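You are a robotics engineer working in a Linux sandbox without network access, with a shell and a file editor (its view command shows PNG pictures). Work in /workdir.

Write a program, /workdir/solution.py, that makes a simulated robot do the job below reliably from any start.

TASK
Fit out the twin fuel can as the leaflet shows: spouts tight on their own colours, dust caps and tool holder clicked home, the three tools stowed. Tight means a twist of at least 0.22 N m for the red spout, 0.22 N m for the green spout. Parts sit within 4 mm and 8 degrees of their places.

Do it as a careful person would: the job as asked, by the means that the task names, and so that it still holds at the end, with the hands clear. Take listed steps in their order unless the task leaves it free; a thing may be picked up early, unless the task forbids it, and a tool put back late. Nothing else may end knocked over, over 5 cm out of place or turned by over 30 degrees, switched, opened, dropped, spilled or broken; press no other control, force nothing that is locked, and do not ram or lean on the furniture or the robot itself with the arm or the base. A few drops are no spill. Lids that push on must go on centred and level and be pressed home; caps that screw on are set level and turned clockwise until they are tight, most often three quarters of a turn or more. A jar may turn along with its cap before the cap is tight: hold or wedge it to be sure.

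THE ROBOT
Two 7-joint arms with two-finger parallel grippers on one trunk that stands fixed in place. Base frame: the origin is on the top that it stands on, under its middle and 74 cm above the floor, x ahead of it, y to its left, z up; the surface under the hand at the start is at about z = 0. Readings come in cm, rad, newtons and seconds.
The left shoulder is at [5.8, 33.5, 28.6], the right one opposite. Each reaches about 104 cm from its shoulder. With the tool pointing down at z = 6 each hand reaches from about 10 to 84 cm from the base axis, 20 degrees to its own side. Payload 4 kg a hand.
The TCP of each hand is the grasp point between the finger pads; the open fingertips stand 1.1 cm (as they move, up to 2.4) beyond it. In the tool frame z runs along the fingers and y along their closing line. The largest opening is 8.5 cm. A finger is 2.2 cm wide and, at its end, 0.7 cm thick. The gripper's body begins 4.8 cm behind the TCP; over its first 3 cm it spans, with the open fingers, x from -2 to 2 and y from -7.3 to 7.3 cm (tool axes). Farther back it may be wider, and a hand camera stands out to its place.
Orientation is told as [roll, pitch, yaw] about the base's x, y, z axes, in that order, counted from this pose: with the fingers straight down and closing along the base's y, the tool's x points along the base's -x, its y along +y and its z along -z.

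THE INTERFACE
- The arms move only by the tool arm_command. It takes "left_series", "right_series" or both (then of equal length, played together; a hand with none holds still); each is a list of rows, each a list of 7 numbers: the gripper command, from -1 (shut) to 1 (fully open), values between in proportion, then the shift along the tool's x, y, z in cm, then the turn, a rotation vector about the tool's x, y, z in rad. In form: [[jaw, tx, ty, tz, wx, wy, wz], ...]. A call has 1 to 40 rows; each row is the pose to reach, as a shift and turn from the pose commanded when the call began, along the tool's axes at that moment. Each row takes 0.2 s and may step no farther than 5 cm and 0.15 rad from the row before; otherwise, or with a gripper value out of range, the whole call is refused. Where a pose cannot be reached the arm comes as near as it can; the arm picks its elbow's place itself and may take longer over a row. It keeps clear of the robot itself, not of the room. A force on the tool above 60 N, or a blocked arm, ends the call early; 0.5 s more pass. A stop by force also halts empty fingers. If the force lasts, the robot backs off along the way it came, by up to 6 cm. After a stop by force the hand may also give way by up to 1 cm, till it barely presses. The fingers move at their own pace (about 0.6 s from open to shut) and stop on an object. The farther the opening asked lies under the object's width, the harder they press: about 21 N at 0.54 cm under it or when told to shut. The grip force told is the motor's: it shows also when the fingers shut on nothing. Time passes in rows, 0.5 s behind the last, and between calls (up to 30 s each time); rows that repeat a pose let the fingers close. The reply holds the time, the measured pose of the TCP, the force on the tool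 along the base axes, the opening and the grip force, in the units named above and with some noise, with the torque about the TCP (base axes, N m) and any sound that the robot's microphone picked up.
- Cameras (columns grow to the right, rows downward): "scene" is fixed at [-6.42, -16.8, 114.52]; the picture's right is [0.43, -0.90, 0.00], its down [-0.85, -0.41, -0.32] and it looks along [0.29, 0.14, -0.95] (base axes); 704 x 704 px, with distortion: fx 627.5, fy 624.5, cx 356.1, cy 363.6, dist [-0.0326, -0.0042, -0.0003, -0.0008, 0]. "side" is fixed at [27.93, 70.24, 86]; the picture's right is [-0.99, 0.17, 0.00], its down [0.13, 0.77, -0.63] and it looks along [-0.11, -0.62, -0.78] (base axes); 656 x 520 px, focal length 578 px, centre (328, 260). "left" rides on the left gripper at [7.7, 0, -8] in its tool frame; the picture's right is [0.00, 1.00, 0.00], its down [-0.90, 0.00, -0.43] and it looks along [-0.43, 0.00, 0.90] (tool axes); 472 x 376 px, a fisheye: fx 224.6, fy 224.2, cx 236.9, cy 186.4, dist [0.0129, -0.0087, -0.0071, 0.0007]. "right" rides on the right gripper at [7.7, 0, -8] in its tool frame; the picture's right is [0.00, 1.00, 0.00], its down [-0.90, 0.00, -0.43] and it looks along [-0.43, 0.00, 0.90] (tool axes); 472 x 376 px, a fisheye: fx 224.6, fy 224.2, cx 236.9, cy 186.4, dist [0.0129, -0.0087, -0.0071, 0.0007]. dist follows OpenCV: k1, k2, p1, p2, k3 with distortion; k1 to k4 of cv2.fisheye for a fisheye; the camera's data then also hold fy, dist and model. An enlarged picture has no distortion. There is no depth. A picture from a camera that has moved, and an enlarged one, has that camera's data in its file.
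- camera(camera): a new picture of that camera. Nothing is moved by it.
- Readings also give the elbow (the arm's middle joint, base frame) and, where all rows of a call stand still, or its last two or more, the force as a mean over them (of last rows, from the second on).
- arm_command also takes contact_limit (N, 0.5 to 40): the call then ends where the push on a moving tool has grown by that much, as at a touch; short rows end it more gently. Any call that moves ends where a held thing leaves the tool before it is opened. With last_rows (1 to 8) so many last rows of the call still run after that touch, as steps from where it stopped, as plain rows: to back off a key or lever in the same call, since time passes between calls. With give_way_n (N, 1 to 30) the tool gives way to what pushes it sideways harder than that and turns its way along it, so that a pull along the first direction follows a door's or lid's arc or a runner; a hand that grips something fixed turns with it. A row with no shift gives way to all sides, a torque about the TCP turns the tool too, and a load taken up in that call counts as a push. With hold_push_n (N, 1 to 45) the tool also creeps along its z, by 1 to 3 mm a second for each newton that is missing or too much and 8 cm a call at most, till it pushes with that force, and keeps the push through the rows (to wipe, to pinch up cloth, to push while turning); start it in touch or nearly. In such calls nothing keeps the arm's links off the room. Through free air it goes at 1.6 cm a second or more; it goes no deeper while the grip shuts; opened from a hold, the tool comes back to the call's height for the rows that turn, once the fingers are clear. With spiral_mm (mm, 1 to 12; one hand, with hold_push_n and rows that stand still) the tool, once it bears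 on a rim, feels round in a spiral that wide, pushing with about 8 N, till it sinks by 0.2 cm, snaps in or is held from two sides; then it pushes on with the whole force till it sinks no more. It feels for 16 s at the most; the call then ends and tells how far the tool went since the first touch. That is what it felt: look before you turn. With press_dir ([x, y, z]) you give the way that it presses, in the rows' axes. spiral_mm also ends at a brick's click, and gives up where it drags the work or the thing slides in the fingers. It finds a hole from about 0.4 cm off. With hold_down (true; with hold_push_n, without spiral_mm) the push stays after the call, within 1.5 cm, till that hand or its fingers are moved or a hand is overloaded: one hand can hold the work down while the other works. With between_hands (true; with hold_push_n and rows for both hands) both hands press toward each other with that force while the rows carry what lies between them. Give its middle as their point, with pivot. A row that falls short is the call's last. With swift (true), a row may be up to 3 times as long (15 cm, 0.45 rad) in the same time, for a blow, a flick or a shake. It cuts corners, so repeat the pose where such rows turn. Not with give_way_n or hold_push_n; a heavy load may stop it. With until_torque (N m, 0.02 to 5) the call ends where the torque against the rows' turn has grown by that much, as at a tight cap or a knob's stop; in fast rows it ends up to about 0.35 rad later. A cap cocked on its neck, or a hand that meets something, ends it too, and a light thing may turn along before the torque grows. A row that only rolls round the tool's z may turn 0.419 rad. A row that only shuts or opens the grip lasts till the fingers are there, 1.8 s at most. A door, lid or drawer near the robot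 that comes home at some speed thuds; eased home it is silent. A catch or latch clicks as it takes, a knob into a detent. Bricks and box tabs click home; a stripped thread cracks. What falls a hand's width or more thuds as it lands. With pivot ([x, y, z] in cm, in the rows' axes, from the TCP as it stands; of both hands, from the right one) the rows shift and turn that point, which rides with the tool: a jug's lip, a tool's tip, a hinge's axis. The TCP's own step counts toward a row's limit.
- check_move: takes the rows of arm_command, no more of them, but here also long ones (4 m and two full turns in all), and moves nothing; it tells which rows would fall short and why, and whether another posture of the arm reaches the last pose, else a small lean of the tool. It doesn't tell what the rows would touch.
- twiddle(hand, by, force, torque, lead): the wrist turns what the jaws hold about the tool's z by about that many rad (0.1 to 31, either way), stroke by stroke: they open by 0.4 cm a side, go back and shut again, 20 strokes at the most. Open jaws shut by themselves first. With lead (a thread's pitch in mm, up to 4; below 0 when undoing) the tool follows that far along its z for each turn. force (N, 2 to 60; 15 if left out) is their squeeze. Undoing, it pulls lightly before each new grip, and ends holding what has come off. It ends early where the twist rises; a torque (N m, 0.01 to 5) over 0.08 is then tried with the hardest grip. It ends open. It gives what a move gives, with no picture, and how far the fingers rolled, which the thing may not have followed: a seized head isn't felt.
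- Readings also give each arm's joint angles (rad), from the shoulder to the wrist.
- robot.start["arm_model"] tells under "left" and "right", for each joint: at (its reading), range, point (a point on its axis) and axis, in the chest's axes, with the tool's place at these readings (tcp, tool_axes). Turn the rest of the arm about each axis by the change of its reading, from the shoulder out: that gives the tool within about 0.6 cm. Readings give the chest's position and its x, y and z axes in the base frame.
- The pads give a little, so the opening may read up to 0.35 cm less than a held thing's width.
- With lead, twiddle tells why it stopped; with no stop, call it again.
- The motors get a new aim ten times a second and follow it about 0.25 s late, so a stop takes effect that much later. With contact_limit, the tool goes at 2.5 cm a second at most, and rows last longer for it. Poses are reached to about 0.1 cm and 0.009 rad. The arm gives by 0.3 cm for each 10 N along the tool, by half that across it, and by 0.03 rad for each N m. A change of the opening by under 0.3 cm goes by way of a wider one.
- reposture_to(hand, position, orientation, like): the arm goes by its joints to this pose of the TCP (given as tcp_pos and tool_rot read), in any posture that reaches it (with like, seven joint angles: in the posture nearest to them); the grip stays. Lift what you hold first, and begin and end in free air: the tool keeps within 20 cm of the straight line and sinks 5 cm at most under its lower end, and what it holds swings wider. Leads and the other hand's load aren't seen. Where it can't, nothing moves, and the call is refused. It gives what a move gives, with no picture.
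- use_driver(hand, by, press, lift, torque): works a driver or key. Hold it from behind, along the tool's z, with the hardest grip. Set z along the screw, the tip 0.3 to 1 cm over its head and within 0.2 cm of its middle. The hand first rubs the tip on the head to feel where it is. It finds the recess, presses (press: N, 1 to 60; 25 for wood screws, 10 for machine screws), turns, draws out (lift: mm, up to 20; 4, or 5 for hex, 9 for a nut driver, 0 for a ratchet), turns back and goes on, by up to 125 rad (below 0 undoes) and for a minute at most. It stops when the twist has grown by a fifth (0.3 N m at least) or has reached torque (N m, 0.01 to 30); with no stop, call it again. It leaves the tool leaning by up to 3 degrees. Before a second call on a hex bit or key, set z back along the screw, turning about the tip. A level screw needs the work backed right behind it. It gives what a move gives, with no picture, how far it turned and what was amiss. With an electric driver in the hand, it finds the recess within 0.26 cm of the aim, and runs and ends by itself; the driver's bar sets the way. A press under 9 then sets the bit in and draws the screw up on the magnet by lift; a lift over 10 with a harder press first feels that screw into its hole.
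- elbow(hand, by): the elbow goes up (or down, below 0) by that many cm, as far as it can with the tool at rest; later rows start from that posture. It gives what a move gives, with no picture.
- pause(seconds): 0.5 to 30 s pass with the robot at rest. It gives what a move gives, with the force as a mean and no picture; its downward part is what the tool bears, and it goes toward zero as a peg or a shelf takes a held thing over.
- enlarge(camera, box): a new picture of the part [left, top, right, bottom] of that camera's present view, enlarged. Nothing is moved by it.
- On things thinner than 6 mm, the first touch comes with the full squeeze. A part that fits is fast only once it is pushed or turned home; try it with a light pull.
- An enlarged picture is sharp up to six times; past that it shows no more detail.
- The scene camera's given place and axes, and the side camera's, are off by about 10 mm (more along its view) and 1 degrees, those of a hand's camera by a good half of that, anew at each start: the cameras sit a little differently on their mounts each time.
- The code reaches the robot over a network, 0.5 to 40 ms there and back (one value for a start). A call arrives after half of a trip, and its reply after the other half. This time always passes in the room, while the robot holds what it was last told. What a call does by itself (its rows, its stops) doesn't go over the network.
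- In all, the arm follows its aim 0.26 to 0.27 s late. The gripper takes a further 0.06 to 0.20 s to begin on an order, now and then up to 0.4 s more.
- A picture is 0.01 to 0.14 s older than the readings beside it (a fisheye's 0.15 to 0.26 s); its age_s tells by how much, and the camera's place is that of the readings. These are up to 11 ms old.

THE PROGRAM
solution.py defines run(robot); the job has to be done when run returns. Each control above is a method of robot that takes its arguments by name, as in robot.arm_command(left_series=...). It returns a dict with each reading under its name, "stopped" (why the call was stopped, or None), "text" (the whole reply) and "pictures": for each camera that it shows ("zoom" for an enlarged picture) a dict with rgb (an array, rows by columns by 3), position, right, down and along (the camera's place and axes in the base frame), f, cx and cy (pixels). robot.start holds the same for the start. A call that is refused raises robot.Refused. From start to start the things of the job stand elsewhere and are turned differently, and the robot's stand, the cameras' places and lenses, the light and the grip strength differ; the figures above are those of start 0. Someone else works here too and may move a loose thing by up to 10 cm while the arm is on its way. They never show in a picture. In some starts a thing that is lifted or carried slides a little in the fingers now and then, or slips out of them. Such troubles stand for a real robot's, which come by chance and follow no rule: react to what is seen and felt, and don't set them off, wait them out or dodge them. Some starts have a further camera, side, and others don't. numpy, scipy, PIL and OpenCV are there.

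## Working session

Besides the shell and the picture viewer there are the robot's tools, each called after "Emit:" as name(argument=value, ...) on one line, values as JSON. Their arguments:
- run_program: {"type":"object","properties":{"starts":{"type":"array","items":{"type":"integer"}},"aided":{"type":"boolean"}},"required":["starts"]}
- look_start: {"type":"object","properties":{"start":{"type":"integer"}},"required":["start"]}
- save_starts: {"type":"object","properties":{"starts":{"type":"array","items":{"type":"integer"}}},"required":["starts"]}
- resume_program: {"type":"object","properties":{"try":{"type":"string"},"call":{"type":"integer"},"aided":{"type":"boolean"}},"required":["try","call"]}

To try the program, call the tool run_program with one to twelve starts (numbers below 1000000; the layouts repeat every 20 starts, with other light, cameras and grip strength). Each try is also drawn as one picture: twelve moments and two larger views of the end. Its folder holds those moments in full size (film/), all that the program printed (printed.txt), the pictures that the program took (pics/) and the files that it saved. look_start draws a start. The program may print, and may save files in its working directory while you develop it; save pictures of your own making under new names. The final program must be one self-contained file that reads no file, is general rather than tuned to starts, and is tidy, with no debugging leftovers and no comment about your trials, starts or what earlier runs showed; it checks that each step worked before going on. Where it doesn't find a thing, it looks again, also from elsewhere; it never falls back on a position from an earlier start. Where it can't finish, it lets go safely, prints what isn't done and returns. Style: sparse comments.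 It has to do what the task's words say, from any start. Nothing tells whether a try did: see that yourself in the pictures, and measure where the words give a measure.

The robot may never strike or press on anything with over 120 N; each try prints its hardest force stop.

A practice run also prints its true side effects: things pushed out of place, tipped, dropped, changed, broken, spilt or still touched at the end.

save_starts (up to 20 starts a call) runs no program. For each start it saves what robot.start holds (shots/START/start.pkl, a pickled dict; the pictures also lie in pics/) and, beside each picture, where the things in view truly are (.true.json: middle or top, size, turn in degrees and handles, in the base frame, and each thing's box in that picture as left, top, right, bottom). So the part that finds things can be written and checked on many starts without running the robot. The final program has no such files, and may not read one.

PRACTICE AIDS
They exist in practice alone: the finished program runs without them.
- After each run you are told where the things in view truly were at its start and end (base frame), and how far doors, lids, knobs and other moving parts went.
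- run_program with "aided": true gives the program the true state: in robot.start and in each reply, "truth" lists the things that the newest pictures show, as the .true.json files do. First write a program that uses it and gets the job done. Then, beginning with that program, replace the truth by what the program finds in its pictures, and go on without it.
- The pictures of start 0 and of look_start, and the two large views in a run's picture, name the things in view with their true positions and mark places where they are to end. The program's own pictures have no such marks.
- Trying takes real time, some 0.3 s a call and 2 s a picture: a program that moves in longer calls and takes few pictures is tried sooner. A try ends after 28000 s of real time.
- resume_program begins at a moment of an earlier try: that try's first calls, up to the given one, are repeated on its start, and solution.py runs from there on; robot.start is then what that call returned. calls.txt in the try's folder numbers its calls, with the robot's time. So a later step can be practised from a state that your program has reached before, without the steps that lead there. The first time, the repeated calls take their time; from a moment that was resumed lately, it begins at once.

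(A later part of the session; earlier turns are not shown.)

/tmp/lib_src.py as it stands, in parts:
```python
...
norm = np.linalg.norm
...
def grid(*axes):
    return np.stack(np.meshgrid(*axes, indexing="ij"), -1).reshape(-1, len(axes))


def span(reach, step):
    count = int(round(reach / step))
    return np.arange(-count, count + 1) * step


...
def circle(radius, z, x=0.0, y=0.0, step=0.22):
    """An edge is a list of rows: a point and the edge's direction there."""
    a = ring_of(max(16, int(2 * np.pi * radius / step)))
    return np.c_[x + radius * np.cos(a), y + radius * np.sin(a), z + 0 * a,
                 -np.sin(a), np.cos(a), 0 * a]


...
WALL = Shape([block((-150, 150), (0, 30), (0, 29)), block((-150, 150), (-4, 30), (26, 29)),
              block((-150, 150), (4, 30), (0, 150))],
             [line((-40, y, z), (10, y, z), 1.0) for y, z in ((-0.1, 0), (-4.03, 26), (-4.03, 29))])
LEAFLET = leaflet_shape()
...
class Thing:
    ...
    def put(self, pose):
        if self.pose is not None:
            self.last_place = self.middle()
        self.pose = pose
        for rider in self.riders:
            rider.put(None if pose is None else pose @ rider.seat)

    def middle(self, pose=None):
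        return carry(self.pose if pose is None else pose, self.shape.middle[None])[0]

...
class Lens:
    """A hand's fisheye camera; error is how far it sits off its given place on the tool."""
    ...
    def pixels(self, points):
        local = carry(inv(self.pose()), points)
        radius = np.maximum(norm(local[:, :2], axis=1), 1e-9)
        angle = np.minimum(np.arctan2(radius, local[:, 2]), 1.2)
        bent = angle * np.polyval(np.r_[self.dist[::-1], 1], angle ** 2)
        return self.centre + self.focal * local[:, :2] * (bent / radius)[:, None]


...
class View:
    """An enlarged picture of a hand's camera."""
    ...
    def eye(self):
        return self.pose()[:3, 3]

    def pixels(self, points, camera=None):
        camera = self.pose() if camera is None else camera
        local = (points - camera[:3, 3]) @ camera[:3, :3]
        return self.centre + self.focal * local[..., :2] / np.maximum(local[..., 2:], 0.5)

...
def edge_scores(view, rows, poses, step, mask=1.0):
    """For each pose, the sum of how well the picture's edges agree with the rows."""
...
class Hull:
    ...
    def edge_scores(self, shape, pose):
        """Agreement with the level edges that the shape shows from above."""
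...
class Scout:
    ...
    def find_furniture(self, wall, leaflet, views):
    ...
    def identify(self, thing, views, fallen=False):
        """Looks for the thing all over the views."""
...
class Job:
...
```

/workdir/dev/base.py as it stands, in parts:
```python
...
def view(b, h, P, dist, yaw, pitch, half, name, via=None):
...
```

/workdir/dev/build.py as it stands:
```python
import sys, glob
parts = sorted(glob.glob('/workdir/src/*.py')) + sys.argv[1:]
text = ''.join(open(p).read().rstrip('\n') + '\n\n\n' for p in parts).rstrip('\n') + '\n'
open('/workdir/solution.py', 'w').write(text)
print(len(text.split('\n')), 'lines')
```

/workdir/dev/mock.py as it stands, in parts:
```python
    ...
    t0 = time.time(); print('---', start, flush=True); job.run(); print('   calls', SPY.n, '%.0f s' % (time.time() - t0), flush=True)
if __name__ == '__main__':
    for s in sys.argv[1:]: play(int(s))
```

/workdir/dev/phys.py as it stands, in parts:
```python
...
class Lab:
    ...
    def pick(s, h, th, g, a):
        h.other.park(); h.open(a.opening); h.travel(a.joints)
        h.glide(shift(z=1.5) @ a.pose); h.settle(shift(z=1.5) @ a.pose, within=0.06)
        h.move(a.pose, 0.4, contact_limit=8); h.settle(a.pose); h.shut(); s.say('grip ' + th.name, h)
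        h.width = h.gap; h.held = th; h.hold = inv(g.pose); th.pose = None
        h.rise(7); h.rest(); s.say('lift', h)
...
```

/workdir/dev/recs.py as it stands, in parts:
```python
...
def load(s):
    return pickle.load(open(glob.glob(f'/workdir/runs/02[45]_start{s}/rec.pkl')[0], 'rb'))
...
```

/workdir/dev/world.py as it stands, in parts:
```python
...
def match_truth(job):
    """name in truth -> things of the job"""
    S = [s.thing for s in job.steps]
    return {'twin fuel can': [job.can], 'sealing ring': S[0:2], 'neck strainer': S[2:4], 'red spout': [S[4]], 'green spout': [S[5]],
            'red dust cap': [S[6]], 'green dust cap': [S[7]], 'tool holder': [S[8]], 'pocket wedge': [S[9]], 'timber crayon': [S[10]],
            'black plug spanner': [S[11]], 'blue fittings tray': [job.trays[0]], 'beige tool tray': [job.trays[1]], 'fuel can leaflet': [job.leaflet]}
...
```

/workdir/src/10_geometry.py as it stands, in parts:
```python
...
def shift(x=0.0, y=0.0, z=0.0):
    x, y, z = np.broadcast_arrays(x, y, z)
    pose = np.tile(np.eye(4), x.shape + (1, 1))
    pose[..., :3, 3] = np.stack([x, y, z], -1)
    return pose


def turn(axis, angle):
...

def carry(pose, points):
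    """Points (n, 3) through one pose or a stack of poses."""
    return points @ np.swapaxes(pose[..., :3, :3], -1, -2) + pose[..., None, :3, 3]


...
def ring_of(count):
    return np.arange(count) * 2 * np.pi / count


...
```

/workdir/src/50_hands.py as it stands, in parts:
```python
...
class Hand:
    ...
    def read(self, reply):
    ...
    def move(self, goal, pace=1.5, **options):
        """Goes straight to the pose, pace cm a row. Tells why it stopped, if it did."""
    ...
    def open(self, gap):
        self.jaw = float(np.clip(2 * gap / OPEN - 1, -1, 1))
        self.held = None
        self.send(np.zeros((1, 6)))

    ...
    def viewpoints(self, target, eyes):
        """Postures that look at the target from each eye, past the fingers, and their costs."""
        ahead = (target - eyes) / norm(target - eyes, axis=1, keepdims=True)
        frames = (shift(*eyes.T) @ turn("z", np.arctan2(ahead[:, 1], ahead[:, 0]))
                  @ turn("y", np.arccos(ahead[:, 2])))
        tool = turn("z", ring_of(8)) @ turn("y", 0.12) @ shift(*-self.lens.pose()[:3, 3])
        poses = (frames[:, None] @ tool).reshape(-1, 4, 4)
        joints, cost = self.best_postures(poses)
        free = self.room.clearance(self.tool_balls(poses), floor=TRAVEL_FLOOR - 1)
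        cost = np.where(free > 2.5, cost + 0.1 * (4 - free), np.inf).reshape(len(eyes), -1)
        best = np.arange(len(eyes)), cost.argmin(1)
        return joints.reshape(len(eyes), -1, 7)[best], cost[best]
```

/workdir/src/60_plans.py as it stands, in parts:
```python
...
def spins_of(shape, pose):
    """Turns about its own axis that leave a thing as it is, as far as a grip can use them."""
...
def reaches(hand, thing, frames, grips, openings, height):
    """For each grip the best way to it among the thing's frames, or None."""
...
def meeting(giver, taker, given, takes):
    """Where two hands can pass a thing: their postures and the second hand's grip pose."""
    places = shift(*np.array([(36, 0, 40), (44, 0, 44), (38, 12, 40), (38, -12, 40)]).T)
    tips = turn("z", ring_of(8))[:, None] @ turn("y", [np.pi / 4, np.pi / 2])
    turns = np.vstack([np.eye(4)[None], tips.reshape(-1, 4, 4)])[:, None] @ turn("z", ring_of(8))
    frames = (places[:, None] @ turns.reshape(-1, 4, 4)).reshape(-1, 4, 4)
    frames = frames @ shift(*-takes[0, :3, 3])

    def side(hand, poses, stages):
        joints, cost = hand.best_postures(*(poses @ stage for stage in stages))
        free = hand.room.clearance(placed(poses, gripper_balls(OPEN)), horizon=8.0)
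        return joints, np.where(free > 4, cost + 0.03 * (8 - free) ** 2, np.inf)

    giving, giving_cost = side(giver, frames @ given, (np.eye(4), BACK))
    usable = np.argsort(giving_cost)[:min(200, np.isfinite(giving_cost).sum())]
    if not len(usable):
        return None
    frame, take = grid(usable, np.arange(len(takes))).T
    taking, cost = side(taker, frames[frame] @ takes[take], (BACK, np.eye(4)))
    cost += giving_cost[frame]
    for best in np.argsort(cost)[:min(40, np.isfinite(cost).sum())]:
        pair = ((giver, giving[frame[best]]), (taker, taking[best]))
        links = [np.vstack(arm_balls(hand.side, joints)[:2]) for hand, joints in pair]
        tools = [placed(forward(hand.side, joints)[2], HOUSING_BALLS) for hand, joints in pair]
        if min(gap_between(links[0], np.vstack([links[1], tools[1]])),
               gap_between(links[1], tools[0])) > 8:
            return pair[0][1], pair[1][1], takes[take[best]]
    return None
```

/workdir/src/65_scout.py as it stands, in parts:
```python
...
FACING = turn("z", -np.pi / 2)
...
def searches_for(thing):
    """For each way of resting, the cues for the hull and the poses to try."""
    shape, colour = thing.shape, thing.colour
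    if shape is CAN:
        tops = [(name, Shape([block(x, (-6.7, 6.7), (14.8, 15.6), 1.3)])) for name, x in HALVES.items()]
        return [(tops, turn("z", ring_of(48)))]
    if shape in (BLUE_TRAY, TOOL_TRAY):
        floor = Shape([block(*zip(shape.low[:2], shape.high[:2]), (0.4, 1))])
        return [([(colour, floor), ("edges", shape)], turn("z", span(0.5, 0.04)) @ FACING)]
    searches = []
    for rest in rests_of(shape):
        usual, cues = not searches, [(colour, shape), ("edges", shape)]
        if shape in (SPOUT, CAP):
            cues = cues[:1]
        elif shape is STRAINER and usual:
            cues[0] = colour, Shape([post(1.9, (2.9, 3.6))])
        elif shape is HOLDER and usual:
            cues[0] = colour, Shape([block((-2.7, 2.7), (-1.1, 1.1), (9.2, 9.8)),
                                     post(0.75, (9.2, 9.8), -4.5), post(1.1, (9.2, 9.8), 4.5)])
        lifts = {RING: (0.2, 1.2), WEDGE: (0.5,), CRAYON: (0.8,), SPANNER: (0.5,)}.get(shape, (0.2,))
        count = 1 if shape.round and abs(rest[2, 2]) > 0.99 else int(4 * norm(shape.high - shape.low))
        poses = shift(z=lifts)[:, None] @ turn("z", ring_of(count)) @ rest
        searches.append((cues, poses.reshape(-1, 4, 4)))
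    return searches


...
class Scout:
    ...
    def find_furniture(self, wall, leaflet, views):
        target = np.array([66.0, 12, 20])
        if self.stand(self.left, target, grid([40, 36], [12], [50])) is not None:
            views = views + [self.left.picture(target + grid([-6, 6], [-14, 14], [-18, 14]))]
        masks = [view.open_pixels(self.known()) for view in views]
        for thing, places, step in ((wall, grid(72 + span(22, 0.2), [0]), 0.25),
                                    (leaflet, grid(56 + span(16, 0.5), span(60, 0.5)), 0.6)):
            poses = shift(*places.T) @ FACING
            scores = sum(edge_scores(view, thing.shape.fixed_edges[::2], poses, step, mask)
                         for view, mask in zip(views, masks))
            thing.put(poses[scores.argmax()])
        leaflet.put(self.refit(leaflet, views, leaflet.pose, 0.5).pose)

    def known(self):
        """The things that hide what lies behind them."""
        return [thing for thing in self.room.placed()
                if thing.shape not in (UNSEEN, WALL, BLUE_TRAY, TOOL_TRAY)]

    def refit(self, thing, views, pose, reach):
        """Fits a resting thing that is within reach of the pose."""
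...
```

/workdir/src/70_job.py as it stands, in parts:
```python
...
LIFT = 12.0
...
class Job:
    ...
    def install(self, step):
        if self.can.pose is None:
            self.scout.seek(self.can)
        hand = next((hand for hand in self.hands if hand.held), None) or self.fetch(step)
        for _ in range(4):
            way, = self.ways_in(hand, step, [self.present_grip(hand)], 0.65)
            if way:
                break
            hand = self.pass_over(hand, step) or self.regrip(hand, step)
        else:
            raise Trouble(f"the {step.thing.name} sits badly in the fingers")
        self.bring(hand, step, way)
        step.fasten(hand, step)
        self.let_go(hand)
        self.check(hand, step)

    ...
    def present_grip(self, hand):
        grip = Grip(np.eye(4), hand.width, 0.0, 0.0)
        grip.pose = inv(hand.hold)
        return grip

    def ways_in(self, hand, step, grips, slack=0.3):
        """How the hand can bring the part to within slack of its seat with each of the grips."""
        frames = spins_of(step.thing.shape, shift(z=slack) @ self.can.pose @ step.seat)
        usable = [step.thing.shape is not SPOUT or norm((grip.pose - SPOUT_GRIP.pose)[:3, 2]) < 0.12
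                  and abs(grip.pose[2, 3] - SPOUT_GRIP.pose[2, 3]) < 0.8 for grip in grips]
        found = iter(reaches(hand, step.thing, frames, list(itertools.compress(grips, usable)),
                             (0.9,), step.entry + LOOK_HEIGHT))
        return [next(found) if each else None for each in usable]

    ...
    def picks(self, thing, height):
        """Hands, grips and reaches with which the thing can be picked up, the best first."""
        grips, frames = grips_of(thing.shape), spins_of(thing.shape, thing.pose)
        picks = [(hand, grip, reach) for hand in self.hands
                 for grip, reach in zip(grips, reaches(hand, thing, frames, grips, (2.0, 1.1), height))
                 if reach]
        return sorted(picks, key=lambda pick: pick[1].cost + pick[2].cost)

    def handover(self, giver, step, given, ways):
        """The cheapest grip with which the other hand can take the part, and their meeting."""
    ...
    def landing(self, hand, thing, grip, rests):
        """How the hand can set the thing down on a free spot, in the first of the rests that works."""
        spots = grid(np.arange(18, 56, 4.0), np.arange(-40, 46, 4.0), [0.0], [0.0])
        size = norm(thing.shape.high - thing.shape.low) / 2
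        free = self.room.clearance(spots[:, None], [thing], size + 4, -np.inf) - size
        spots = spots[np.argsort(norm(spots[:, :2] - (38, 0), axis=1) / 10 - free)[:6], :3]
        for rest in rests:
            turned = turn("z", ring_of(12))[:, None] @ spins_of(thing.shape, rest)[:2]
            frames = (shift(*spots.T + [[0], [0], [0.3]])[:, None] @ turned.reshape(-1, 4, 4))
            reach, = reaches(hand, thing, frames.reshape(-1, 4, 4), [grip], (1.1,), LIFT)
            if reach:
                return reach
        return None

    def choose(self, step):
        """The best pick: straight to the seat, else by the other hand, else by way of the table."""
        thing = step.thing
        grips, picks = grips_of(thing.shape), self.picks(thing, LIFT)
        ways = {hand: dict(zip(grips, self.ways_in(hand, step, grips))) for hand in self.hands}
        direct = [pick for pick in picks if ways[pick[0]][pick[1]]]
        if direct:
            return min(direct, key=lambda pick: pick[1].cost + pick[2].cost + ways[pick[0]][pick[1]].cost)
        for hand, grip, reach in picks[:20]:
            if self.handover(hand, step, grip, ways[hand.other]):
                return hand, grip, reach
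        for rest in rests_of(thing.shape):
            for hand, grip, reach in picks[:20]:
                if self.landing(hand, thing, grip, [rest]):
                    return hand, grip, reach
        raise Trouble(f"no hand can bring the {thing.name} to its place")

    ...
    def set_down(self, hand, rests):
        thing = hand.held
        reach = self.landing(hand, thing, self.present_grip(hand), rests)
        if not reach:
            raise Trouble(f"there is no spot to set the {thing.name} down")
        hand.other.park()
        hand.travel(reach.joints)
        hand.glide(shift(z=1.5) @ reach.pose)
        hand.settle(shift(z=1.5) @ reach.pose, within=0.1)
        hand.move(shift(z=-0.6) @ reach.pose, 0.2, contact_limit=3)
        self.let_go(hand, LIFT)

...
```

```bash
cd /workdir && python - <<'EOF'
p='src/70_job.py'; s=open(p).read()
s=s.replace('''            way, = self.ways_in(hand, step, [self.present_grip(hand)], 0.65)
''','''            way, = self.ways_in(hand, step, [self.present_grip(hand)], (0.3, 0.65))
''')
s=s.replace('''    def ways_in(self, hand, step, grips, slack=0.3):
        """How the hand can bring the part to within slack of its seat with each of the grips."""
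        frames = spins_of(step.thing.shape, shift(z=slack) @ self.can.pose @ step.seat)
''','''    def ways_in(self, hand, step, grips, slacks=(0.3,)):
        """How the hand can bring the part to within a slack of its seat with each of the grips."""
        frames = compose(shift(z=slacks), spins_of(step.thing.shape, self.can.pose @ step.seat))
''')
s=s.replace('''        for rest in rests:
            turned = turn("z", ring_of(12))[:, None] @ spins_of(thing.shape, rest)[:2]
            frames = (shift(*spots.T + [[0], [0], [0.3]])[:, None] @ turned.reshape(-1, 4, 4))
            reach, = reaches(hand, thing, frames.reshape(-1, 4, 4), [grip], (1.1,), LIFT)
''','''        for rest, slack in itertools.product(rests, (0.3, 0.8)):
            frames = compose(shift(*spots.T) @ shift(z=slack), turn("z", ring_of(12)),
                             spins_of(thing.shape, rest)[:2])
            reach, = reaches(hand, thing, frames, [grip], (1.1,), LIFT)
''')
s=s.replace("hand.move(shift(z=-0.6) @ reach.pose, 0.2, contact_limit=3)","hand.move(shift(z=-1) @ reach.pose, 0.2, contact_limit=3)")
s=s.replace('''        direct = [pick for pick in picks if ways[pick[0]][pick[1]]]
        if direct:
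            return min(direct, key=lambda pick: pick[1].cost + pick[2].cost + ways[pick[0]][pick[1]].cost)
        for hand, grip, reach in picks[:20]:
            if self.handover(hand, step, grip, ways[hand.other]):
                return hand, grip, reach
''','''        direct = {(hand, grip, reach): grip.cost + reach.cost + ways[hand][grip].cost
                  for hand, grip, reach in picks if ways[hand][grip]}
        if min(direct.values(), default=np.inf) > 3.5:
            for hand, grip, reach in picks[:20]:
                if self.handover(hand, step, grip, ways[hand.other]):
                    return hand, grip, reach
        if direct:
            return min(direct, key=direct.get)
''')
open(p,'w').write(s)
p='src/10_geometry.py'; s=open(p).read()
s=s.replace('''def carry(pose, points):''','''def compose(*stacks):
    """Every product of one pose from each stack."""
    return functools.reduce(lambda a, b: (a[:, None] @ b).reshape(-1, 4, 4), stacks)


def carry(pose, points):''')
open(p,'w').write(s)
p='src/60_plans.py'; s=open(p).read()
s=s.replace('''    tips = turn("z", ring_of(8))[:, None] @ turn("y", [np.pi / 4, np.pi / 2])
    turns = np.vstack([np.eye(4)[None], tips.reshape(-1, 4, 4)])[:, None] @ turn("z", ring_of(8))
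    frames = (places[:, None] @ turns.reshape(-1, 4, 4)).reshape(-1, 4, 4)
    frames = frames @ shift(*-takes[0, :3, 3])
''','''    spins = turn("z", ring_of(8))
    tips = np.vstack([turn("y", [0.03]), compose(spins, turn("y", [0.76, 1.54]))])
    frames = compose(places, tips, spins) @ shift(*-takes[0, :3, 3])
''')
open(p,'w').write(s)
p='src/65_scout.py'; s=open(p).read()
s=s.replace('''        poses = shift(z=lifts)[:, None] @ turn("z", ring_of(count)) @ rest
        searches.append((cues, poses.reshape(-1, 4, 4)))
''','''        searches.append((cues, compose(shift(z=lifts), turn("z", ring_of(count))) @ rest))
''')
open(p,'w').write(s)
p='src/50_hands.py'; s=open(p).read()
s=s.replace("poses = (frames[:, None] @ tool).reshape(-1, 4, 4)","poses = compose(frames, tool)")
open(p,'w').write(s)
EOF
export OMP_NUM_THREADS=1 OPENBLAS_NUM_THREADS=1; cd /workdir/dev; (timeout 570 python mock.py 15 5 > /tmp/f0.txt 2>&1 &  timeout 570 python mock.py 7 12 > /tmp/f1.txt 2>&1; wait); cat /tmp/f0.txt /tmp/f1.txt | cut -c1-200 | tail -30
cat > vis.py <<'EOF'
from lib import *
from recs import *
import time, sys
exec(open('/workdir/dev/world.py').read())
def views_of(r):
    lens = {}
    for k, d in r['lens'].items():
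        l = Lens.__new__(Lens); l.__dict__.update(d); l.error = np.zeros(6); lens[k] = l
    out = []
    for v in r['views']:
        G = v['given']
        p = dict(rgb=v['rgb'], f=v['f'], cx=v['c'][0], cy=v['c'][1], position=G[:3, 3], right=G[:3, 0], down=G[:3, 1], along=G[:3, 2])
        w = View(p, lens[v['hand']], v['balls'], {}); w.tag, w.hand, w.rgb = v['tag'], v['hand'], v['rgb']; out.append(w)
    return lens, out
def draw(view, items, up=1, crop=None):
    im = cv2.resize(np.ascontiguousarray(getattr(view, 'rgb', view.image.astype('u1'))[:, :, ::-1]), None, fx=up, fy=up, interpolation=cv2.INTER_CUBIC)
    for pose, rows in items:
        for u, v in (view.pixels(carry(pose, rows[:, :3])) + 0.5) * up - 0.5:
            if abs(u) < 5000 and abs(v) < 5000: cv2.circle(im, (int(round(u * 16)), int(round(v * 16))), 12, (0, 255, 255), -1, cv2.LINE_AA, 4)
    return im
def sheet(ims, cols, size=400, out='/tmp/m.png'):
    ims = [cv2.resize(i, (size, size), interpolation=cv2.INTER_AREA) for i in ims]
    while len(ims) % cols: ims.append(ims[0] * 0)
    cv2.imwrite(out, np.vstack([np.hstack(ims[i:i + cols]) for i in range(0, len(ims), cols)]))
def yaw_of(p): return np.degrees(np.arctan2(p[1, 0], p[0, 0]))
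def calibrated(s):
    cal = {**pickle.load(open('/workdir/dev/cal0.pkl', 'rb')), **pickle.load(open('/workdir/dev/cal1.pkl', 'rb'))}
    r = load(s); lens, V = views_of(r)
    for h in lens: lens[h].error = cal[s, h][0]
    return r, V, cal[s, 'left'][1]
cv2.setNumThreads(1)
EOF
python - <<'EOF'
from vis import *
r,V,can=calibrated(20); print(r.keys(), [v.tag for v in V][:60], V[0].image.shape)
EOF
```

```text
--- 15
The can is fitted out.
   calls 449 54 s
--- 5
The can is fitted out.
   calls 436 47 s
--- 7
/tmp/mock_src_4450.py:1122: UserWarning: Gimbal lock detected. Setting third angle to zero since it is not possible to uniquely determine all angles.
  all(self.swing(joints) for joints in self.route(goal))
/tmp/mock_src_4450.py:2018: UserWarning: Gimbal lock detected. Setting third angle to zero since it is not possible to uniquely determine all angles.
  try: r = getattr(s.r, name)(**kw)
The can is fitted out.
   calls 425 58 s
--- 12
The can is fitted out.
   calls 469 53 s
dict_keys(['views', 'lens', 'truth', 'end']) ['survey', 'survey', 'survey', 'survey', 'wall', 'can', 'can', 'can', 'can', 'pocket wedge', 'timber crayon', 'black plug spanner', 'red dust cap', 'tool holder', 'survey', 'survey', 'survey', 'survey', 'survey', 'wall', 'wall', 'can', 'can', 'can', 'can', 'sealing ring', 'neck strainer', 'sealing ring', 'neck strainer', 'red spout', 'green spout', 'green dust cap'] (472, 472, 3)
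```

```bash
cd /workdir/dev; cat > t9.py <<'EOF'
from vis import *
class R: pass
def job_for(s):
    r, V, can = calibrated(s); rb = R(); rb.start = pickle.load(open(f'/workdir/shots/{s % 20}/start.pkl', 'rb'))
    job = Job(rb); job.can.put(can); job.scout.stand = lambda *a: None
    return job, r, V
if __name__ == '__main__':
  for s in map(int, sys.argv[1:]):
    job, r, V = job_for(s); S = [v for v in V if v.tag == 'survey']; t0 = time.time()
    job.scout.find_furniture(job.wall, job.leaflet, S + [v for v in V if v.tag == 'wall'])
    things = job.trays + sorted((step.thing for step in job.steps), key=lambda thing: -np.prod(thing.shape.high - thing.shape.low))
    m = match_truth(job); out = []
    for th in things:
        t1 = time.time(); ok = job.scout.identify(th, S)
        name = [k for k, v in m.items() if th in v][0]
        d = min([norm(np.array(t['centre'][:2]) - th.middle()[:2]) for t in r['truth'] if t['name'] == name] or [-1]) if ok else 99
        out.append(f'{th.name[:6]} {d:.1f} ({time.time() - t1:.0f}s)')
    print(s, job.wall.pose[0, 3].round(1), ', '.join(out), flush=True)
EOF
export OMP_NUM_THREADS=1 OPENBLAS_NUM_THREADS=1; (python t9.py 10 20 26 > /tmp/f0.txt 2>&1 &  python t9.py 12 23 28 > /tmp/f1.txt 2>&1; wait); cat /tmp/f0.txt /tmp/f1.txt
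```

```text
10 51.8 blue t 0.1 (4s), tool t 0.1 (3s), tool h 0.1 (10s), spout  99.0 (2s), spout  0.1 (2s), spanne 0.0 (10s), wedge 0.0 (9s), strain 0.1 (1s), strain 0.0 (1s), crayon 0.1 (4s), sealin 0.1 (2s), sealin 0.1 (2s), dust c 0.2 (1s), dust c 0.1 (1s)
20 69.8 blue t 0.1 (5s), tool t 0.4 (5s), tool h 0.1 (11s), spout  0.1 (2s), spout  0.0 (2s), spanne 0.1 (12s), wedge 0.1 (12s), strain 0.1 (2s), strain 0.1 (2s), crayon 0.2 (7s), sealin 0.1 (4s), sealin 0.1 (3s), dust c 0.1 (1s), dust c 0.1 (1s)
26 69.8 blue t -1.0 (4s), tool t 0.2 (5s), tool h 0.2 (11s), spout  0.1 (2s), spout  0.1 (2s), spanne 0.1 (11s), wedge 0.1 (10s), strain 0.2 (3s), strain 0.1 (2s), crayon 0.1 (6s), sealin 0.1 (4s), sealin 0.1 (2s), dust c 0.1 (1s), dust c 0.1 (1s)
12 69.8 blue t 0.2 (4s), tool t 0.2 (4s), tool h 0.1 (10s), spout  0.0 (2s), spout  0.1 (2s), spanne 0.1 (11s), wedge 0.0 (9s), strain 0.1 (2s), strain 0.1 (2s), crayon 0.0 (5s), sealin 0.1 (3s), sealin 0.1 (3s), dust c 0.1 (1s), dust c 0.2 (1s)
23 65.2 blue t 0.1 (4s), tool t 0.2 (4s), tool h 0.1 (11s), spout  0.1 (2s), spout  0.1 (2s), spanne 0.1 (13s), wedge 0.1 (11s), strain 0.1 (3s), strain 0.1 (2s), crayon 0.2 (6s), sealin 0.1 (4s), sealin 0.1 (3s), dust c 0.0 (1s), dust c 0.1 (1s)
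28 75.4 blue t 0.0 (3s), tool t 0.1 (4s), tool h 0.1 (9s), spout  0.1 (2s), spout  0.1 (2s), spanne 0.0 (11s), wedge 0.0 (10s), strain 0.1 (3s), strain 0.1 (2s), crayon 0.1 (6s), sealin 0.5 (4s), sealin 0.5 (2s), dust c 0.0 (1s), dust c 0.1 (1s)
```

```bash
cd /workdir && python - <<'EOF'
p='src/65_scout.py'; s=open(p).read()
a=s.index("        for thing, places, step in ((wall"); b=s.index("    def known(self)")
s=s[:a]+'''
        def best_of(shape, places, step):
            poses = shift(*places.T) @ FACING
            return poses[sum(edge_scores(view, shape.fixed_edges[::2], poses, step, mask)
                             for view, mask in zip(views, masks)).argmax()]

        pose = best_of(LEAFLET, grid(56 + span(16, 0.5), span(60, 0.5)), 0.6)
        leaflet.put(self.refit(leaflet, views, pose, 0.5).pose)
        wall.put(best_of(WALL, grid(leaflet.pose[0, 3] + np.arange(8, 24, 0.2), [0]), 0.25))

'''+s[b:]
open(p,'w').write(s)
EOF
cd dev; python t9.py 10; cd ..; python dev/build.py dev/debug.py
```

```text
10 74.7 blue t 0.3 (2s), tool t 0.1 (2s), tool h 0.1 (8s), spout  0.1 (1s), spout  0.1 (1s), spanne 0.0 (8s), wedge 0.0 (7s), strain 0.1 (2s), strain 0.0 (1s), crayon 0.1 (5s), sealin 0.1 (3s), sealin 0.1 (2s), dust c 0.2 (1s), dust c 0.1 (1s)
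2133 lines
```

Emit:
run_program(starts=[21,40,52], aided=true)

```text
start 21: the program ran to its end; ended at 1225 s after 600 calls; force stops 0; side effects: can is still touched; picture: runs/028_start21/film.png
truly, at the start (base frame, cm): twin fuel can middle [32.9, 1.2, 10.8], turned 30.0 degrees; sealing ring middle [27.7, 31.7, 1.5], turned -90.0 degrees; neck strainer middle [45.3, 19.9, 2.2], turned 120.0 degrees; sealing ring middle [27.7, 23.3, 1.5], turned -90.0 degrees; neck strainer middle [16.8, 34.3, 1.8], turned -44.0 degrees; pocket wedge middle [29.7, -36.1, 2.0], turned -90.0 degrees; timber crayon middle [29.4, -29.7, 2.0], turned -90.0 degrees; black plug spanner middle [32.6, -22.4, 1.5], turned -90.0 degrees; red spout middle [58.5, 7.8, 5.0], turned -163.0 degrees; red dust cap middle [47.5, 35.2, 1.5], turned 123.0 degrees; green spout middle [55.4, 37.3, 5.0], turned 6.0 degrees; green dust cap middle [62.0, 22.6, 1.1], turned -113.0 degrees; tool holder middle [46.7, -30.9, 5.3], turned -90.0 degrees; blue fittings tray middle [36.6, 27.5, 0.6], turned -90.0 degrees; beige tool tray middle [36.6, -29.5, 0.8], turned -90.0 degrees; fuel can leaflet middle [63.1, -38.0, 13.3], turned -90.0 degrees
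truly, at the end (base frame, cm): twin fuel can middle [45.8, -17.2, 15.6], turned 56.0 degrees; sealing ring middle [45.5, -9.2, 23.4], turned -151.0 degrees; neck strainer middle [42.6, -11.8, 5.3], turned 17.0 degrees; sealing ring middle [43.0, -12.8, 5.5], turned -160.0 degrees; neck strainer middle [47.1, -1.2, 4.6], turned 174.0 degrees; pocket wedge middle [29.8, -36.1, 2.0], turned -92.0 degrees; timber crayon middle [29.4, -29.7, 2.0], turned -90.0 degrees; black plug spanner middle [32.6, -22.4, 1.5], turned -90.0 degrees; red spout middle [41.0, -7.9, 4.9], turned 28.0 degrees; red dust cap middle [47.5, 35.2, 1.5], turned 123.0 degrees; green spout middle [55.4, 37.3, 5.0], turned 6.0 degrees; green dust cap middle [62.0, 22.6, 1.1], turned -113.0 degrees; tool holder middle [40.1, -31.5, 2.5], turned -86.0 degrees; beige tool tray middle [36.6, -29.5, 0.8], turned -90.0 degrees; blue fittings tray middle [36.6, 27.5, 0.6], turned -90.0 degrees; fuel can leaflet middle [63.1, -38.0, 13.3], turned -90.0 degrees
Trying again: the spout of the red side does not come tight
Trying again: the can is not where it was
Trying again: the can is nowhere to be seen
Trying again: no free way for the right arm
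Trying again: no free way for the right arm
Giving up: the can is nowhere to be seen
The right hand is not clear: the spout of the red side left the fingers
Not fitted: spout of the red side, spout of the green side, dust cap of the red side, dust cap of the green side, tool holder, wedge, crayon, spanner

start 40: the program ran to its end; ended at 1713 s after 1045 calls; force stops 0; side effects: none; picture: runs/028_start40/film.png
truly, at the start (base frame, cm): twin fuel can middle [34.5, 6.7, 10.8], turned -89.0 degrees; sealing ring middle [20.8, 37.9, 1.5], turned -91.0 degrees; neck strainer middle [47.4, 36.4, 1.8], turned -81.0 degrees; sealing ring middle [20.6, 29.5, 1.5], turned -91.0 degrees; neck strainer middle [41.7, 31.0, 2.2], turned 103.0 degrees; pocket wedge middle [25.0, -30.3, 2.0], turned -87.0 degrees; timber crayon middle [24.3, -23.9, 2.0], turned -87.0 degrees; black plug spanner middle [27.1, -16.5, 1.5], turned -87.0 degrees; red spout middle [13.7, 12.8, 5.0], turned -86.0 degrees; red dust cap middle [45.9, -3.6, 1.1], turned -90.0 degrees; green spout middle [19.0, 5.6, 5.0], turned 79.0 degrees; green dust cap middle [46.6, 7.0, 1.1], turned -110.0 degrees; tool holder middle [36.4, -27.4, 5.3], turned -96.0 degrees; beige tool tray middle [31.5, -23.4, 0.8], turned -87.0 degrees; fuel can leaflet middle [58.1, -33.0, 13.3], turned -90.0 degrees
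truly, at the end (base frame, cm): twin fuel can middle [33.9, 6.9, 10.8], turned -87.0 degrees; sealing ring middle [35.4, -2.3, 17.1], turned -162.0 degrees; neck strainer middle [35.3, -2.3, 18.2], turned -124.0 degrees; sealing ring middle [34.3, 16.1, 17.1], turned -89.0 degrees; neck strainer middle [34.4, 16.1, 18.2], turned 97.0 degrees; pocket wedge middle [25.2, 6.4, 17.0], turned 94.0 degrees; timber crayon middle [25.5, 1.8, 16.8], turned -11.0 degrees; black plug spanner middle [27.1, -16.5, 1.5], turned -87.0 degrees; red spout middle [34.3, 16.1, 22.4], turned -101.0 degrees; red dust cap middle [34.3, 16.1, 26.9], turned -47.0 degrees; green spout middle [35.4, -2.3, 22.4], turned 35.0 degrees; green dust cap middle [35.4, -2.3, 26.9], turned -105.0 degrees; tool holder middle [25.7, 6.4, 13.4], turned -86.0 degrees
Trying again: the strainer of the red side is not where it was
Trying again: the crayon does not sit in its place
Trying again: the crayon does not sit in its place
Trying again: the crayon does not sit in its place
Trying again: the crayon does not sit in its place
Trying again: the crayon does not sit in its place
Giving up: the crayon does not sit in its place
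Not fitted: crayon, spanner

start 52: the program ran to its end; ended at 1425 s after 827 calls; force stops 0; side effects: none; picture: runs/028_start52/film.png
truly, at the start (base frame, cm): twin fuel can middle [52.7, 6.0, 10.8], turned 87.0 degrees; sealing ring middle [22.7, 36.7, 1.5], turned -90.0 degrees; neck strainer middle [43.2, 37.3, 2.2], turned 84.0 degrees; sealing ring middle [22.7, 28.3, 1.5], turned -90.0 degrees; neck strainer middle [36.8, 4.5, 1.8], turned 18.0 degrees; pocket wedge middle [24.7, -31.1, 2.0], turned -90.0 degrees; timber crayon middle [24.4, -24.7, 2.0], turned -90.0 degrees; black plug spanner middle [27.5, -17.4, 1.5], turned -90.0 degrees; red spout middle [15.0, 9.3, 5.0], turned -112.0 degrees; red dust cap middle [49.8, 23.1, 1.1], turned 88.0 degrees; green spout middle [25.2, 16.1, 5.0], turned 118.0 degrees; green dust cap middle [43.7, 44.8, 1.1], turned -125.0 degrees; tool holder middle [13.5, -16.1, 4.9], turned 100.0 degrees; fuel can leaflet middle [58.1, -33.0, 13.3], turned -90.0 degrees; blue fittings tray middle [31.6, 32.5, 0.6], turned -90.0 degrees; beige tool tray middle [31.6, -24.5, 0.8], turned -90.0 degrees
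truly, at the end (base frame, cm): twin fuel can middle [48.4, 6.1, 10.8], turned 88.0 degrees; sealing ring middle [47.7, 15.2, 17.1], turned -107.0 degrees; neck strainer middle [47.7, 15.3, 18.2], turned 97.0 degrees; sealing ring middle [47.2, -3.1, 17.1], turned -141.0 degrees; neck strainer middle [47.1, -3.1, 18.2], turned -4.0 degrees; pocket wedge middle [30.0, 13.2, 0.8], turned 0.0 degrees; timber crayon middle [24.3, -24.7, 2.0], turned -90.0 degrees; black plug spanner middle [27.5, -17.4, 1.5], turned -90.0 degrees; red spout middle [47.2, -3.1, 22.4], turned -144.0 degrees; red dust cap middle [47.2, -3.1, 26.9], turned 85.0 degrees; green spout middle [47.7, 15.3, 22.4], turned -170.0 degrees; green dust cap middle [47.7, 15.3, 26.9], turned -128.0 degrees; tool holder middle [56.6, 5.9, 13.4], turned 89.0 degrees
Trying again: the fingers missed the wedge
Trying again: the fingers missed the wedge
Trying again: the fingers missed the wedge
Trying again: the fingers missed the wedge
Trying again: the fingers missed the wedge
Giving up: the fingers missed the wedge
Not fitted: wedge, crayon, spanner
```

```bash
cd /workdir/runs; awk '/install spout of the red/{f=1} f' 028_start21/log.txt | grep -v "fit[0-9]* spout" | cut -c1-215 | head -90
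```

```text
 262  431  884  install spout of the red side
 262  431  884   fetch spout of the red side
 262  431  885    choose right lean 0 w 2.5 open 4.5 cost 0.3
 277  453  912    take -> None r [58.43  7.71  7.57] tilt 1 F[ 0.12  0.25 -0.05] T[-0.02  0.04 -0.03] gap 2.46 q7 -2.58 held [58.42  7.65  0.08] tilt 0.5
 281  457  922    feel [-0.09 -0.02  7.56] r [58.42  7.72 19.64] tilt 1 F[-0.19  0.03 -0.33] T[-0.03  0.01  0.01] gap 2.46 q7 -2.53 held [58.44  7.73 12.08] tilt 0.5
 281  457  923   bring right spout of the red side .
 286  463  937    feel [-0.12  0.03  7.55] r [24.33 -2.66 32.04] tilt 1 F[-0.14  0.22 -0.43] T[-0.02 -0.02  0.03] gap 2.46 q7 -2.08 held [24.2  -2.71 24.49] tilt 0.3
 288  463  943     fit90 can v2 sup 0.87 n 1211 mid [32.7   0.96 10.8 ] tilt 0.0 moved 0.09 doubt [0. 0. 0.] err [-0.05 -0.19 -0.19] truetilt 0
 292  469  954    feel [-0.07  0.01  7.57] r [24.38 -2.83 28.77] tilt 1 F[-0.06  0.07 -0.4 ] T[-0.02  0.    0.01] gap 2.46 q7 -2.10 held [24.32 -2.86 21.2 ] tilt 0.5
 294  469  963     fit93 can v4 sup 0.87 n 2159 mid [32.7   0.97 10.8 ] tilt 0.0 moved 0.01 doubt [0. 0. 0.] err [-0.05 -0.19 -0.16] truetilt 0
 300  481  981   brought r [24.39 -2.77 27.97] tilt 0 F[ 0.7 -0.6 -0.3] T[0.03 0.01 0.05] gap 2.46 q7 -2.10 held [24.27 -2.76 20.4 ] tilt 0.0
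 300  481  981   screw right spout of the red side
 301  484  986     arm_command ["stopped in row 12 (right hand): the force on the tool changed by as much as was asked; the commanded pose now lies on the row's line, as far along as the tool got"]
 301  484  986    lower -> 0.9 r [24.39 -2.79 25.87] tilt 0 F[ 0.2 -0.5 -0.2] T[-0.01 -0.01 -0.03] gap 2.46 q7 -2.13 held [24.27 -2.78 18.3 ] tilt 0.0
 301  484  986    free_roll 1 0.6
 302  485  989    push -> . r [24.39 -2.78 25.86] tilt 0 F[-0.61 -2.58  9.53] T[-0.02  0.05  0.  ] gap 2.46 q7 -2.13 held [24.27 -2.77 18.29] tilt 0.0
 302  485  989    free_roll -1 4.8
 303  486  992    push -> . r [24.39 -2.79 25.87] tilt 0 F[ 0.14 -0.77  3.05] T[-0.02  0.04  0.02] gap 2.46 q7 -2.13 held [24.27 -2.78 18.3 ] tilt 0.0
 305  492  999    roll -> None r [24.42 -2.75 25.79] tilt 1 F[-0.3 -0.1  0.7] T[ 0.02 -0.04 -0.04] gap 3.66 q7 1.66
 307  494 1002    take -> None r [24.27 -2.8  25.88] tilt 0 F[0.12 0.01 0.11] T[0.03 0.02 0.03] gap 2.4 q7 1.67 held [24.26 -2.78 18.31] tilt 0.1
 307  494 1002    free_roll 1 4.4
 308  496 1005    push -> . r [24.27 -2.8  25.88] tilt 0 F[ 0.27 -1.32  8.86] T[ 0.01 -0.03  0.01] gap 2.4 q7 1.67 held [24.27 -2.77 18.31] tilt 0.1
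 310  505 1026    roll -> None r [24.4  -2.71 25.72] tilt 0 F[ 1.3 -0.3 10.8] T[-0.09 -0.05  0.01] gap 2.42 q7 -1.15 held [24.42 -2.7  18.15] tilt 0.2
 310  505 1026    free_roll -1 3.8
 311  506 1029    push -> . r [24.4  -2.72 25.73] tilt 0 F[2.17 0.97 2.95] T[-0.17 -0.01  0.03] gap 2.42 q7 -1.15 held [24.41 -2.73 18.16] tilt 0.1
 313  511 1035    roll -> None r [24.26 -2.74 25.64] tilt 0 F[-0.2  0.2 -0.9] T[ 0.   -0.02  0.02] gap 3.65 q7 1.81
 319  516 1041    take -> None r [24.26 -2.79 25.77] tilt 0 F[ 0.2   0.03 -0.17] T[ 0.01 -0.01 -0.01] gap 2.34 q7 1.91 held [24.24 -2.81 18.19] tilt 0.0
 319  516 1041    free_roll 1 4.6
 320  517 1043    push -> . r [24.26 -2.79 25.77] tilt 0 F[ 0.49 -1.5   9.6 ] T[0.02 0.03 0.  ] gap 2.34 q7 1.91 held [24.25 -2.81 18.19] tilt 0.1
 322  527 1066    roll -> None r [24.36 -2.71 25.57] tilt 0 F[ 3.  -0.8 11.8] T[-0.13  0.11  0.  ] gap 2.34 q7 -1.10 held [24.47 -2.69 17.99] tilt 0.6
 322  527 1066    free_roll -1 3.8
 323  528 1069    push -> . r [24.29 -2.76 25.57] tilt 0 F[2.47 0.66 3.16] T[-0.06 -0.03  0.  ] gap 2.34 q7 -1.10 held [24.4  -2.72 17.99] tilt 0.6
 325  533 1074    roll -> None r [24.26 -2.82 25.51] tilt 0 F[ 0.   1.1 -0.3] T[-0.02 -0.02  0.02] gap 3.67 q7 1.87
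 327  535 1078    take -> None r [24.22 -2.77 25.61] tilt 0 F[-0.7   0.26  0.15] T[ 0.   -0.03 -0.03] gap 2.41 q7 1.88 held [24.22 -2.77 17.99] tilt 0.0
 327  535 1078    free_roll 1 4.6
 328  536 1081    push -> . r [24.22 -2.76 25.6 ] tilt 0 F[-0.43 -1.37  9.22] T[-0.09 -0.01  0.03] gap 2.41 q7 1.88 held [24.23 -2.75 17.98] tilt 0.1
 330  546 1104    roll -> None r [24.24 -2.74 25.41] tilt 0 F[-1.2 -1.9 11.4] T[-0.04  0.03  0.04] gap 2.41 q7 -1.16 held [24.23 -2.74 17.79] tilt 0.1
 330  546 1104    free_roll -1 3.8
 331  547 1107    push -> . r [24.24 -2.75 25.41] tilt 0 F[-0.67 -0.06  3.53] T[-0.01  0.02  0.02] gap 2.41 q7 -1.16 held [24.23 -2.75 17.79] tilt 0.1
 333  552 1113    roll -> None r [24.24 -2.7  25.35] tilt 0 F[-0.6  0.3  0.4] T[0.01 0.02 0.04] gap 3.7 q7 1.84
 340  558 1120    take -> None r [24.31 -2.75 25.31] tilt 0 F[-0.53  0.33  0.13] T[0.01 0.   0.02] gap 2.43 q7 1.84 held [24.27 -2.81 17.8 ] tilt 0.1
 340  558 1120    free_roll 1 4.6
 341  559 1123    push -> . r [24.31 -2.75 25.31] tilt 0 F[-0.43 -1.37  9.1 ] T[-0.04  0.03  0.06] gap 2.43 q7 1.84 held [24.29 -2.81 17.8 ] tilt 0.1
 343  568 1150    roll -> None r [24.2  -2.78 25.1 ] tilt 0 F[-2.7  0.8  9.3] T[-0.04  0.03  0.03] gap 2.43 q7 -1.23 held [24.3  -2.76 17.59] tilt 0.3
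 343  568 1150    free_roll -1 4.0
 344  570 1153    push -> . r [24.25 -2.86 25.11] tilt 0 F[-2.11  0.41  3.24] T[-0.01 -0.06 -0.02] gap 2.43 q7 -1.23 held [24.35 -2.84 17.6 ] tilt 0.3
 346  575 1161    roll -> None r [24.34 -2.77 25.03] tilt 0 F[ 0.5  0.6 -0.2] T[ 0.02  0.04 -0.03] gap 3.69 q7 1.97
 348  577 1164    take -> None r [24.25 -2.83 25.23] tilt 1 F[ 0.   -0.42  0.13] T[-0.04 -0.03  0.04] gap 2.38 q7 1.97 held [24.31 -2.86 17.6 ] tilt 0.0
 348  577 1164    free_roll 1 4.6
 349  579 1168    push -> . r [24.25 -2.83 25.23] tilt 1 F[ 0.27 -2.45  9.12] T[-0.03 -0.03  0.01] gap 2.38 q7 1.97 held [24.32 -2.85 17.6 ] tilt 0.1
 351  588 1196     arm_command ['stopped in row 3 (right hand): the torque grew by the amount asked; the commanded pose is now the measured one']
 351  588 1196    roll -> stopped in row 3 (right hand): the torqu r [24.3  -2.81 25.02] tilt 0 F[ 0.6 -0.5  0.8] T[-0.05 -0.03  0.07] gap 2.35 q7 -0.88 held [24.32 -2.84 17.39] tilt 0.8
 352  590 1202    push -> . r [24.3  -2.8  25.01] tilt 1 F[-1.52 -5.54 18.71] T[0.   0.05 0.  ] gap 2.4 q7 -0.88 held [24.36 -2.83 17.38] tilt 1.0
 353  591 1206    twist 0.26 r [24.31 -2.78 25.  ] tilt 1 F[-1.14 -5.63 19.58] T[ 0.03 -0.03  0.26] gap 2.4 q7 -0.90 held [24.36 -2.8  17.37] tilt 0.9
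 354  593 1210    twist 0.30 r [24.33 -2.77 24.97] tilt 1 F[-0.71 -5.89 20.18] T[-0.07  0.06  0.3 ] gap 2.46 q7 -0.93 held [24.37 -2.8  17.34] tilt 0.9
 355  594 1214    twist 0.32 r [24.32 -2.76 24.92] tilt 1 F[-0.66 -5.21 19.14] T[-0.11  0.02  0.32] gap 2.46 q7 -0.95 held [24.4  -2.77 17.29] tilt 1.0
 356  595 1218    twist 0.32 r [24.33 -2.76 24.88] tilt 1 F[-0.67 -3.82 18.73] T[-0.01  0.02  0.32] gap 2.48 q7 -0.99 held [24.41 -2.79 17.25] tilt 1.1
 357  597 1221    twist 0.26 r [24.35 -2.75 24.88] tilt 1 F[-0.35 -3.38 18.77] T[-0.09 -0.01  0.26] gap 2.48 q7 -1.01 held [24.42 -2.73 17.25] tilt 0.9
 358  598 1225    twist 0.24 r [24.36 -2.75 24.84] tilt 1 F[ 0.74 -4.36 19.71] T[-0.18  0.04  0.24] gap 2.55 q7 -1.04 held [24.45 -2.76 17.21] tilt 1.1
 359  599 1230    twist 0.23 r [24.36 -2.75 24.82] tilt 1 F[ 0.05 -4.4  18.86] T[-0.01 -0.06  0.23] gap 2.55 q7 -1.07 held [24.43 -2.75 17.19] tilt 0.9
 360  601 1234    twist 0.21 r [24.36 -2.75 24.79] tilt 1 F[ 1.05 -4.2  18.85] T[-0.13  0.06  0.21] gap 2.55 q7 -1.09 held [24.43 -2.74 17.16] tilt 0.9
 361  602 1238    twist 0.25 r [24.35 -2.75 24.74] tilt 1 F[ 0.8  -4.62 20.1 ] T[-0.05  0.07  0.25] gap 2.55 q7 -1.12 held [24.43 -2.76 17.11] tilt 1.0
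 362  604 1242    twist 0.23 r [24.36 -2.75 24.71] tilt 1 F[ 0.76 -4.77 19.  ] T[-0.01  0.04  0.23] gap 2.55 q7 -1.16 held [24.44 -2.79 17.08] tilt 1.1
 363  605 1245    twist 0.20 r [24.37 -2.75 24.7 ] tilt 1 F[ 0.95 -4.85 20.23] T[-0.05  0.12  0.2 ] gap 2.55 q7 -1.18 held [24.43 -2.76 17.07] tilt 0.9
 364  606 1249    twist 0.19 r [24.37 -2.75 24.67] tilt 1 F[ 1.56 -5.51 19.88] T[0.   0.07 0.19] gap 2.55 q7 -1.21 held [24.44 -2.75 17.04] tilt 0.9
 365  608 1253    twist 0.18 r [24.39 -2.74 24.63] tilt 1 F[ 1.35 -5.25 20.13] T[-0.01  0.07  0.18] gap 2.48 q7 -1.24 held [24.45 -2.77 17.  ] tilt 0.9
 366  609 1257    twist 0.22 r [24.39 -2.74 24.6 ] tilt 1 F[ 0.63 -5.55 20.23] T[-0.01  0.05  0.22] gap 2.48 q7 -1.27 held [24.46 -2.74 16.97] tilt 0.9
 367  610 1261    twist 0.20 r [24.38 -2.74 24.58] tilt 1 F[ 0.42 -5.09 20.34] T[-0.05  0.07  0.2 ] gap 2.48 q7 -1.29 held [24.46 -2.72 16.95] tilt 0.8
 368  612 1265    twist 0.16 r [24.37 -2.77 24.55] tilt 1 F[ 0.13 -5.46 20.01] T[-0.02  0.08  0.16] gap 2.46 q7 -1.32 held [24.43 -2.76 16.92] tilt 0.7
 369  613 1269    twist 0.16 r [24.38 -2.77 24.53] tilt 1 F[ 0.57 -5.13 19.32] T[-0.02 -0.07  0.16] gap 2.46 q7 -1.35 held [24.44 -2.76 16.9 ] tilt 0.7
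 370  614 1273    twist 0.19 r [24.37 -2.77 24.5 ] tilt 1 F[ 0.81 -5.22 19.85] T[-0.11  0.05  0.19] gap 2.42 q7 -1.37 held [24.45 -2.74 16.87] tilt 0.7
 371  616 1277    twist 0.30 r [24.39 -2.77 24.48] tilt 1 F[ 0.89 -5.95 20.1 ] T[0.09 0.12 0.3 ] gap 2.42 q7 -1.40 held [24.45 -2.78 16.85] tilt 0.8
 372  617 1281    twist 0.34 r [24.38 -2.77 24.46] tilt 1 F[ 0.89 -5.5  20.35] T[-0.02  0.13  0.34] gap 2.43 q7 -1.43 held [24.46 -2.76 16.83] tilt 0.8
 372  617 1281    !! screw the spout of the red side does not come tight
 372  617 1281   !! install the spout of the red side does not come tight
 373  619 1288  SNAP 373 spout of the red side
 373  619 1288  install spout of the red side
 373  619 1289   bring right spout of the red side .
 378  624 1312    feel [-1.88  0.14  6.95] r [24.3  -2.74 32.13] tilt 1 F[-0.18 -0.1  -8.45] T[-0.52  0.08 -0.02] gap 2.33 q7 -0.95 held [22.55 -3.39 25.17] tilt 11.2
 380  624 1318     fit96 can v2 sup 0.09 n 1146 mid [33.92  0.31 10.8 ] tilt 0.0 moved 0.19 doubt [0.01 0.02 0.  ] err [  8.08  -2.69 -27.32] truetilt 13
 380  624 1318    confirm FAILED can
 380  624 1318    !! bring the can is not where it was
 380  624 1318   !! install the can is not where it was
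 380  624 1318  SNAP 380 spout of the red side
 380  624 1318  install spout of the red side
 380  624 1318   seek can
 394  655 1455    identify can False 
 424  719 1762    identify can False 
 456  818 2274    identify can False 
 456  818 2274    !! seek the can is nowhere to be seen
```

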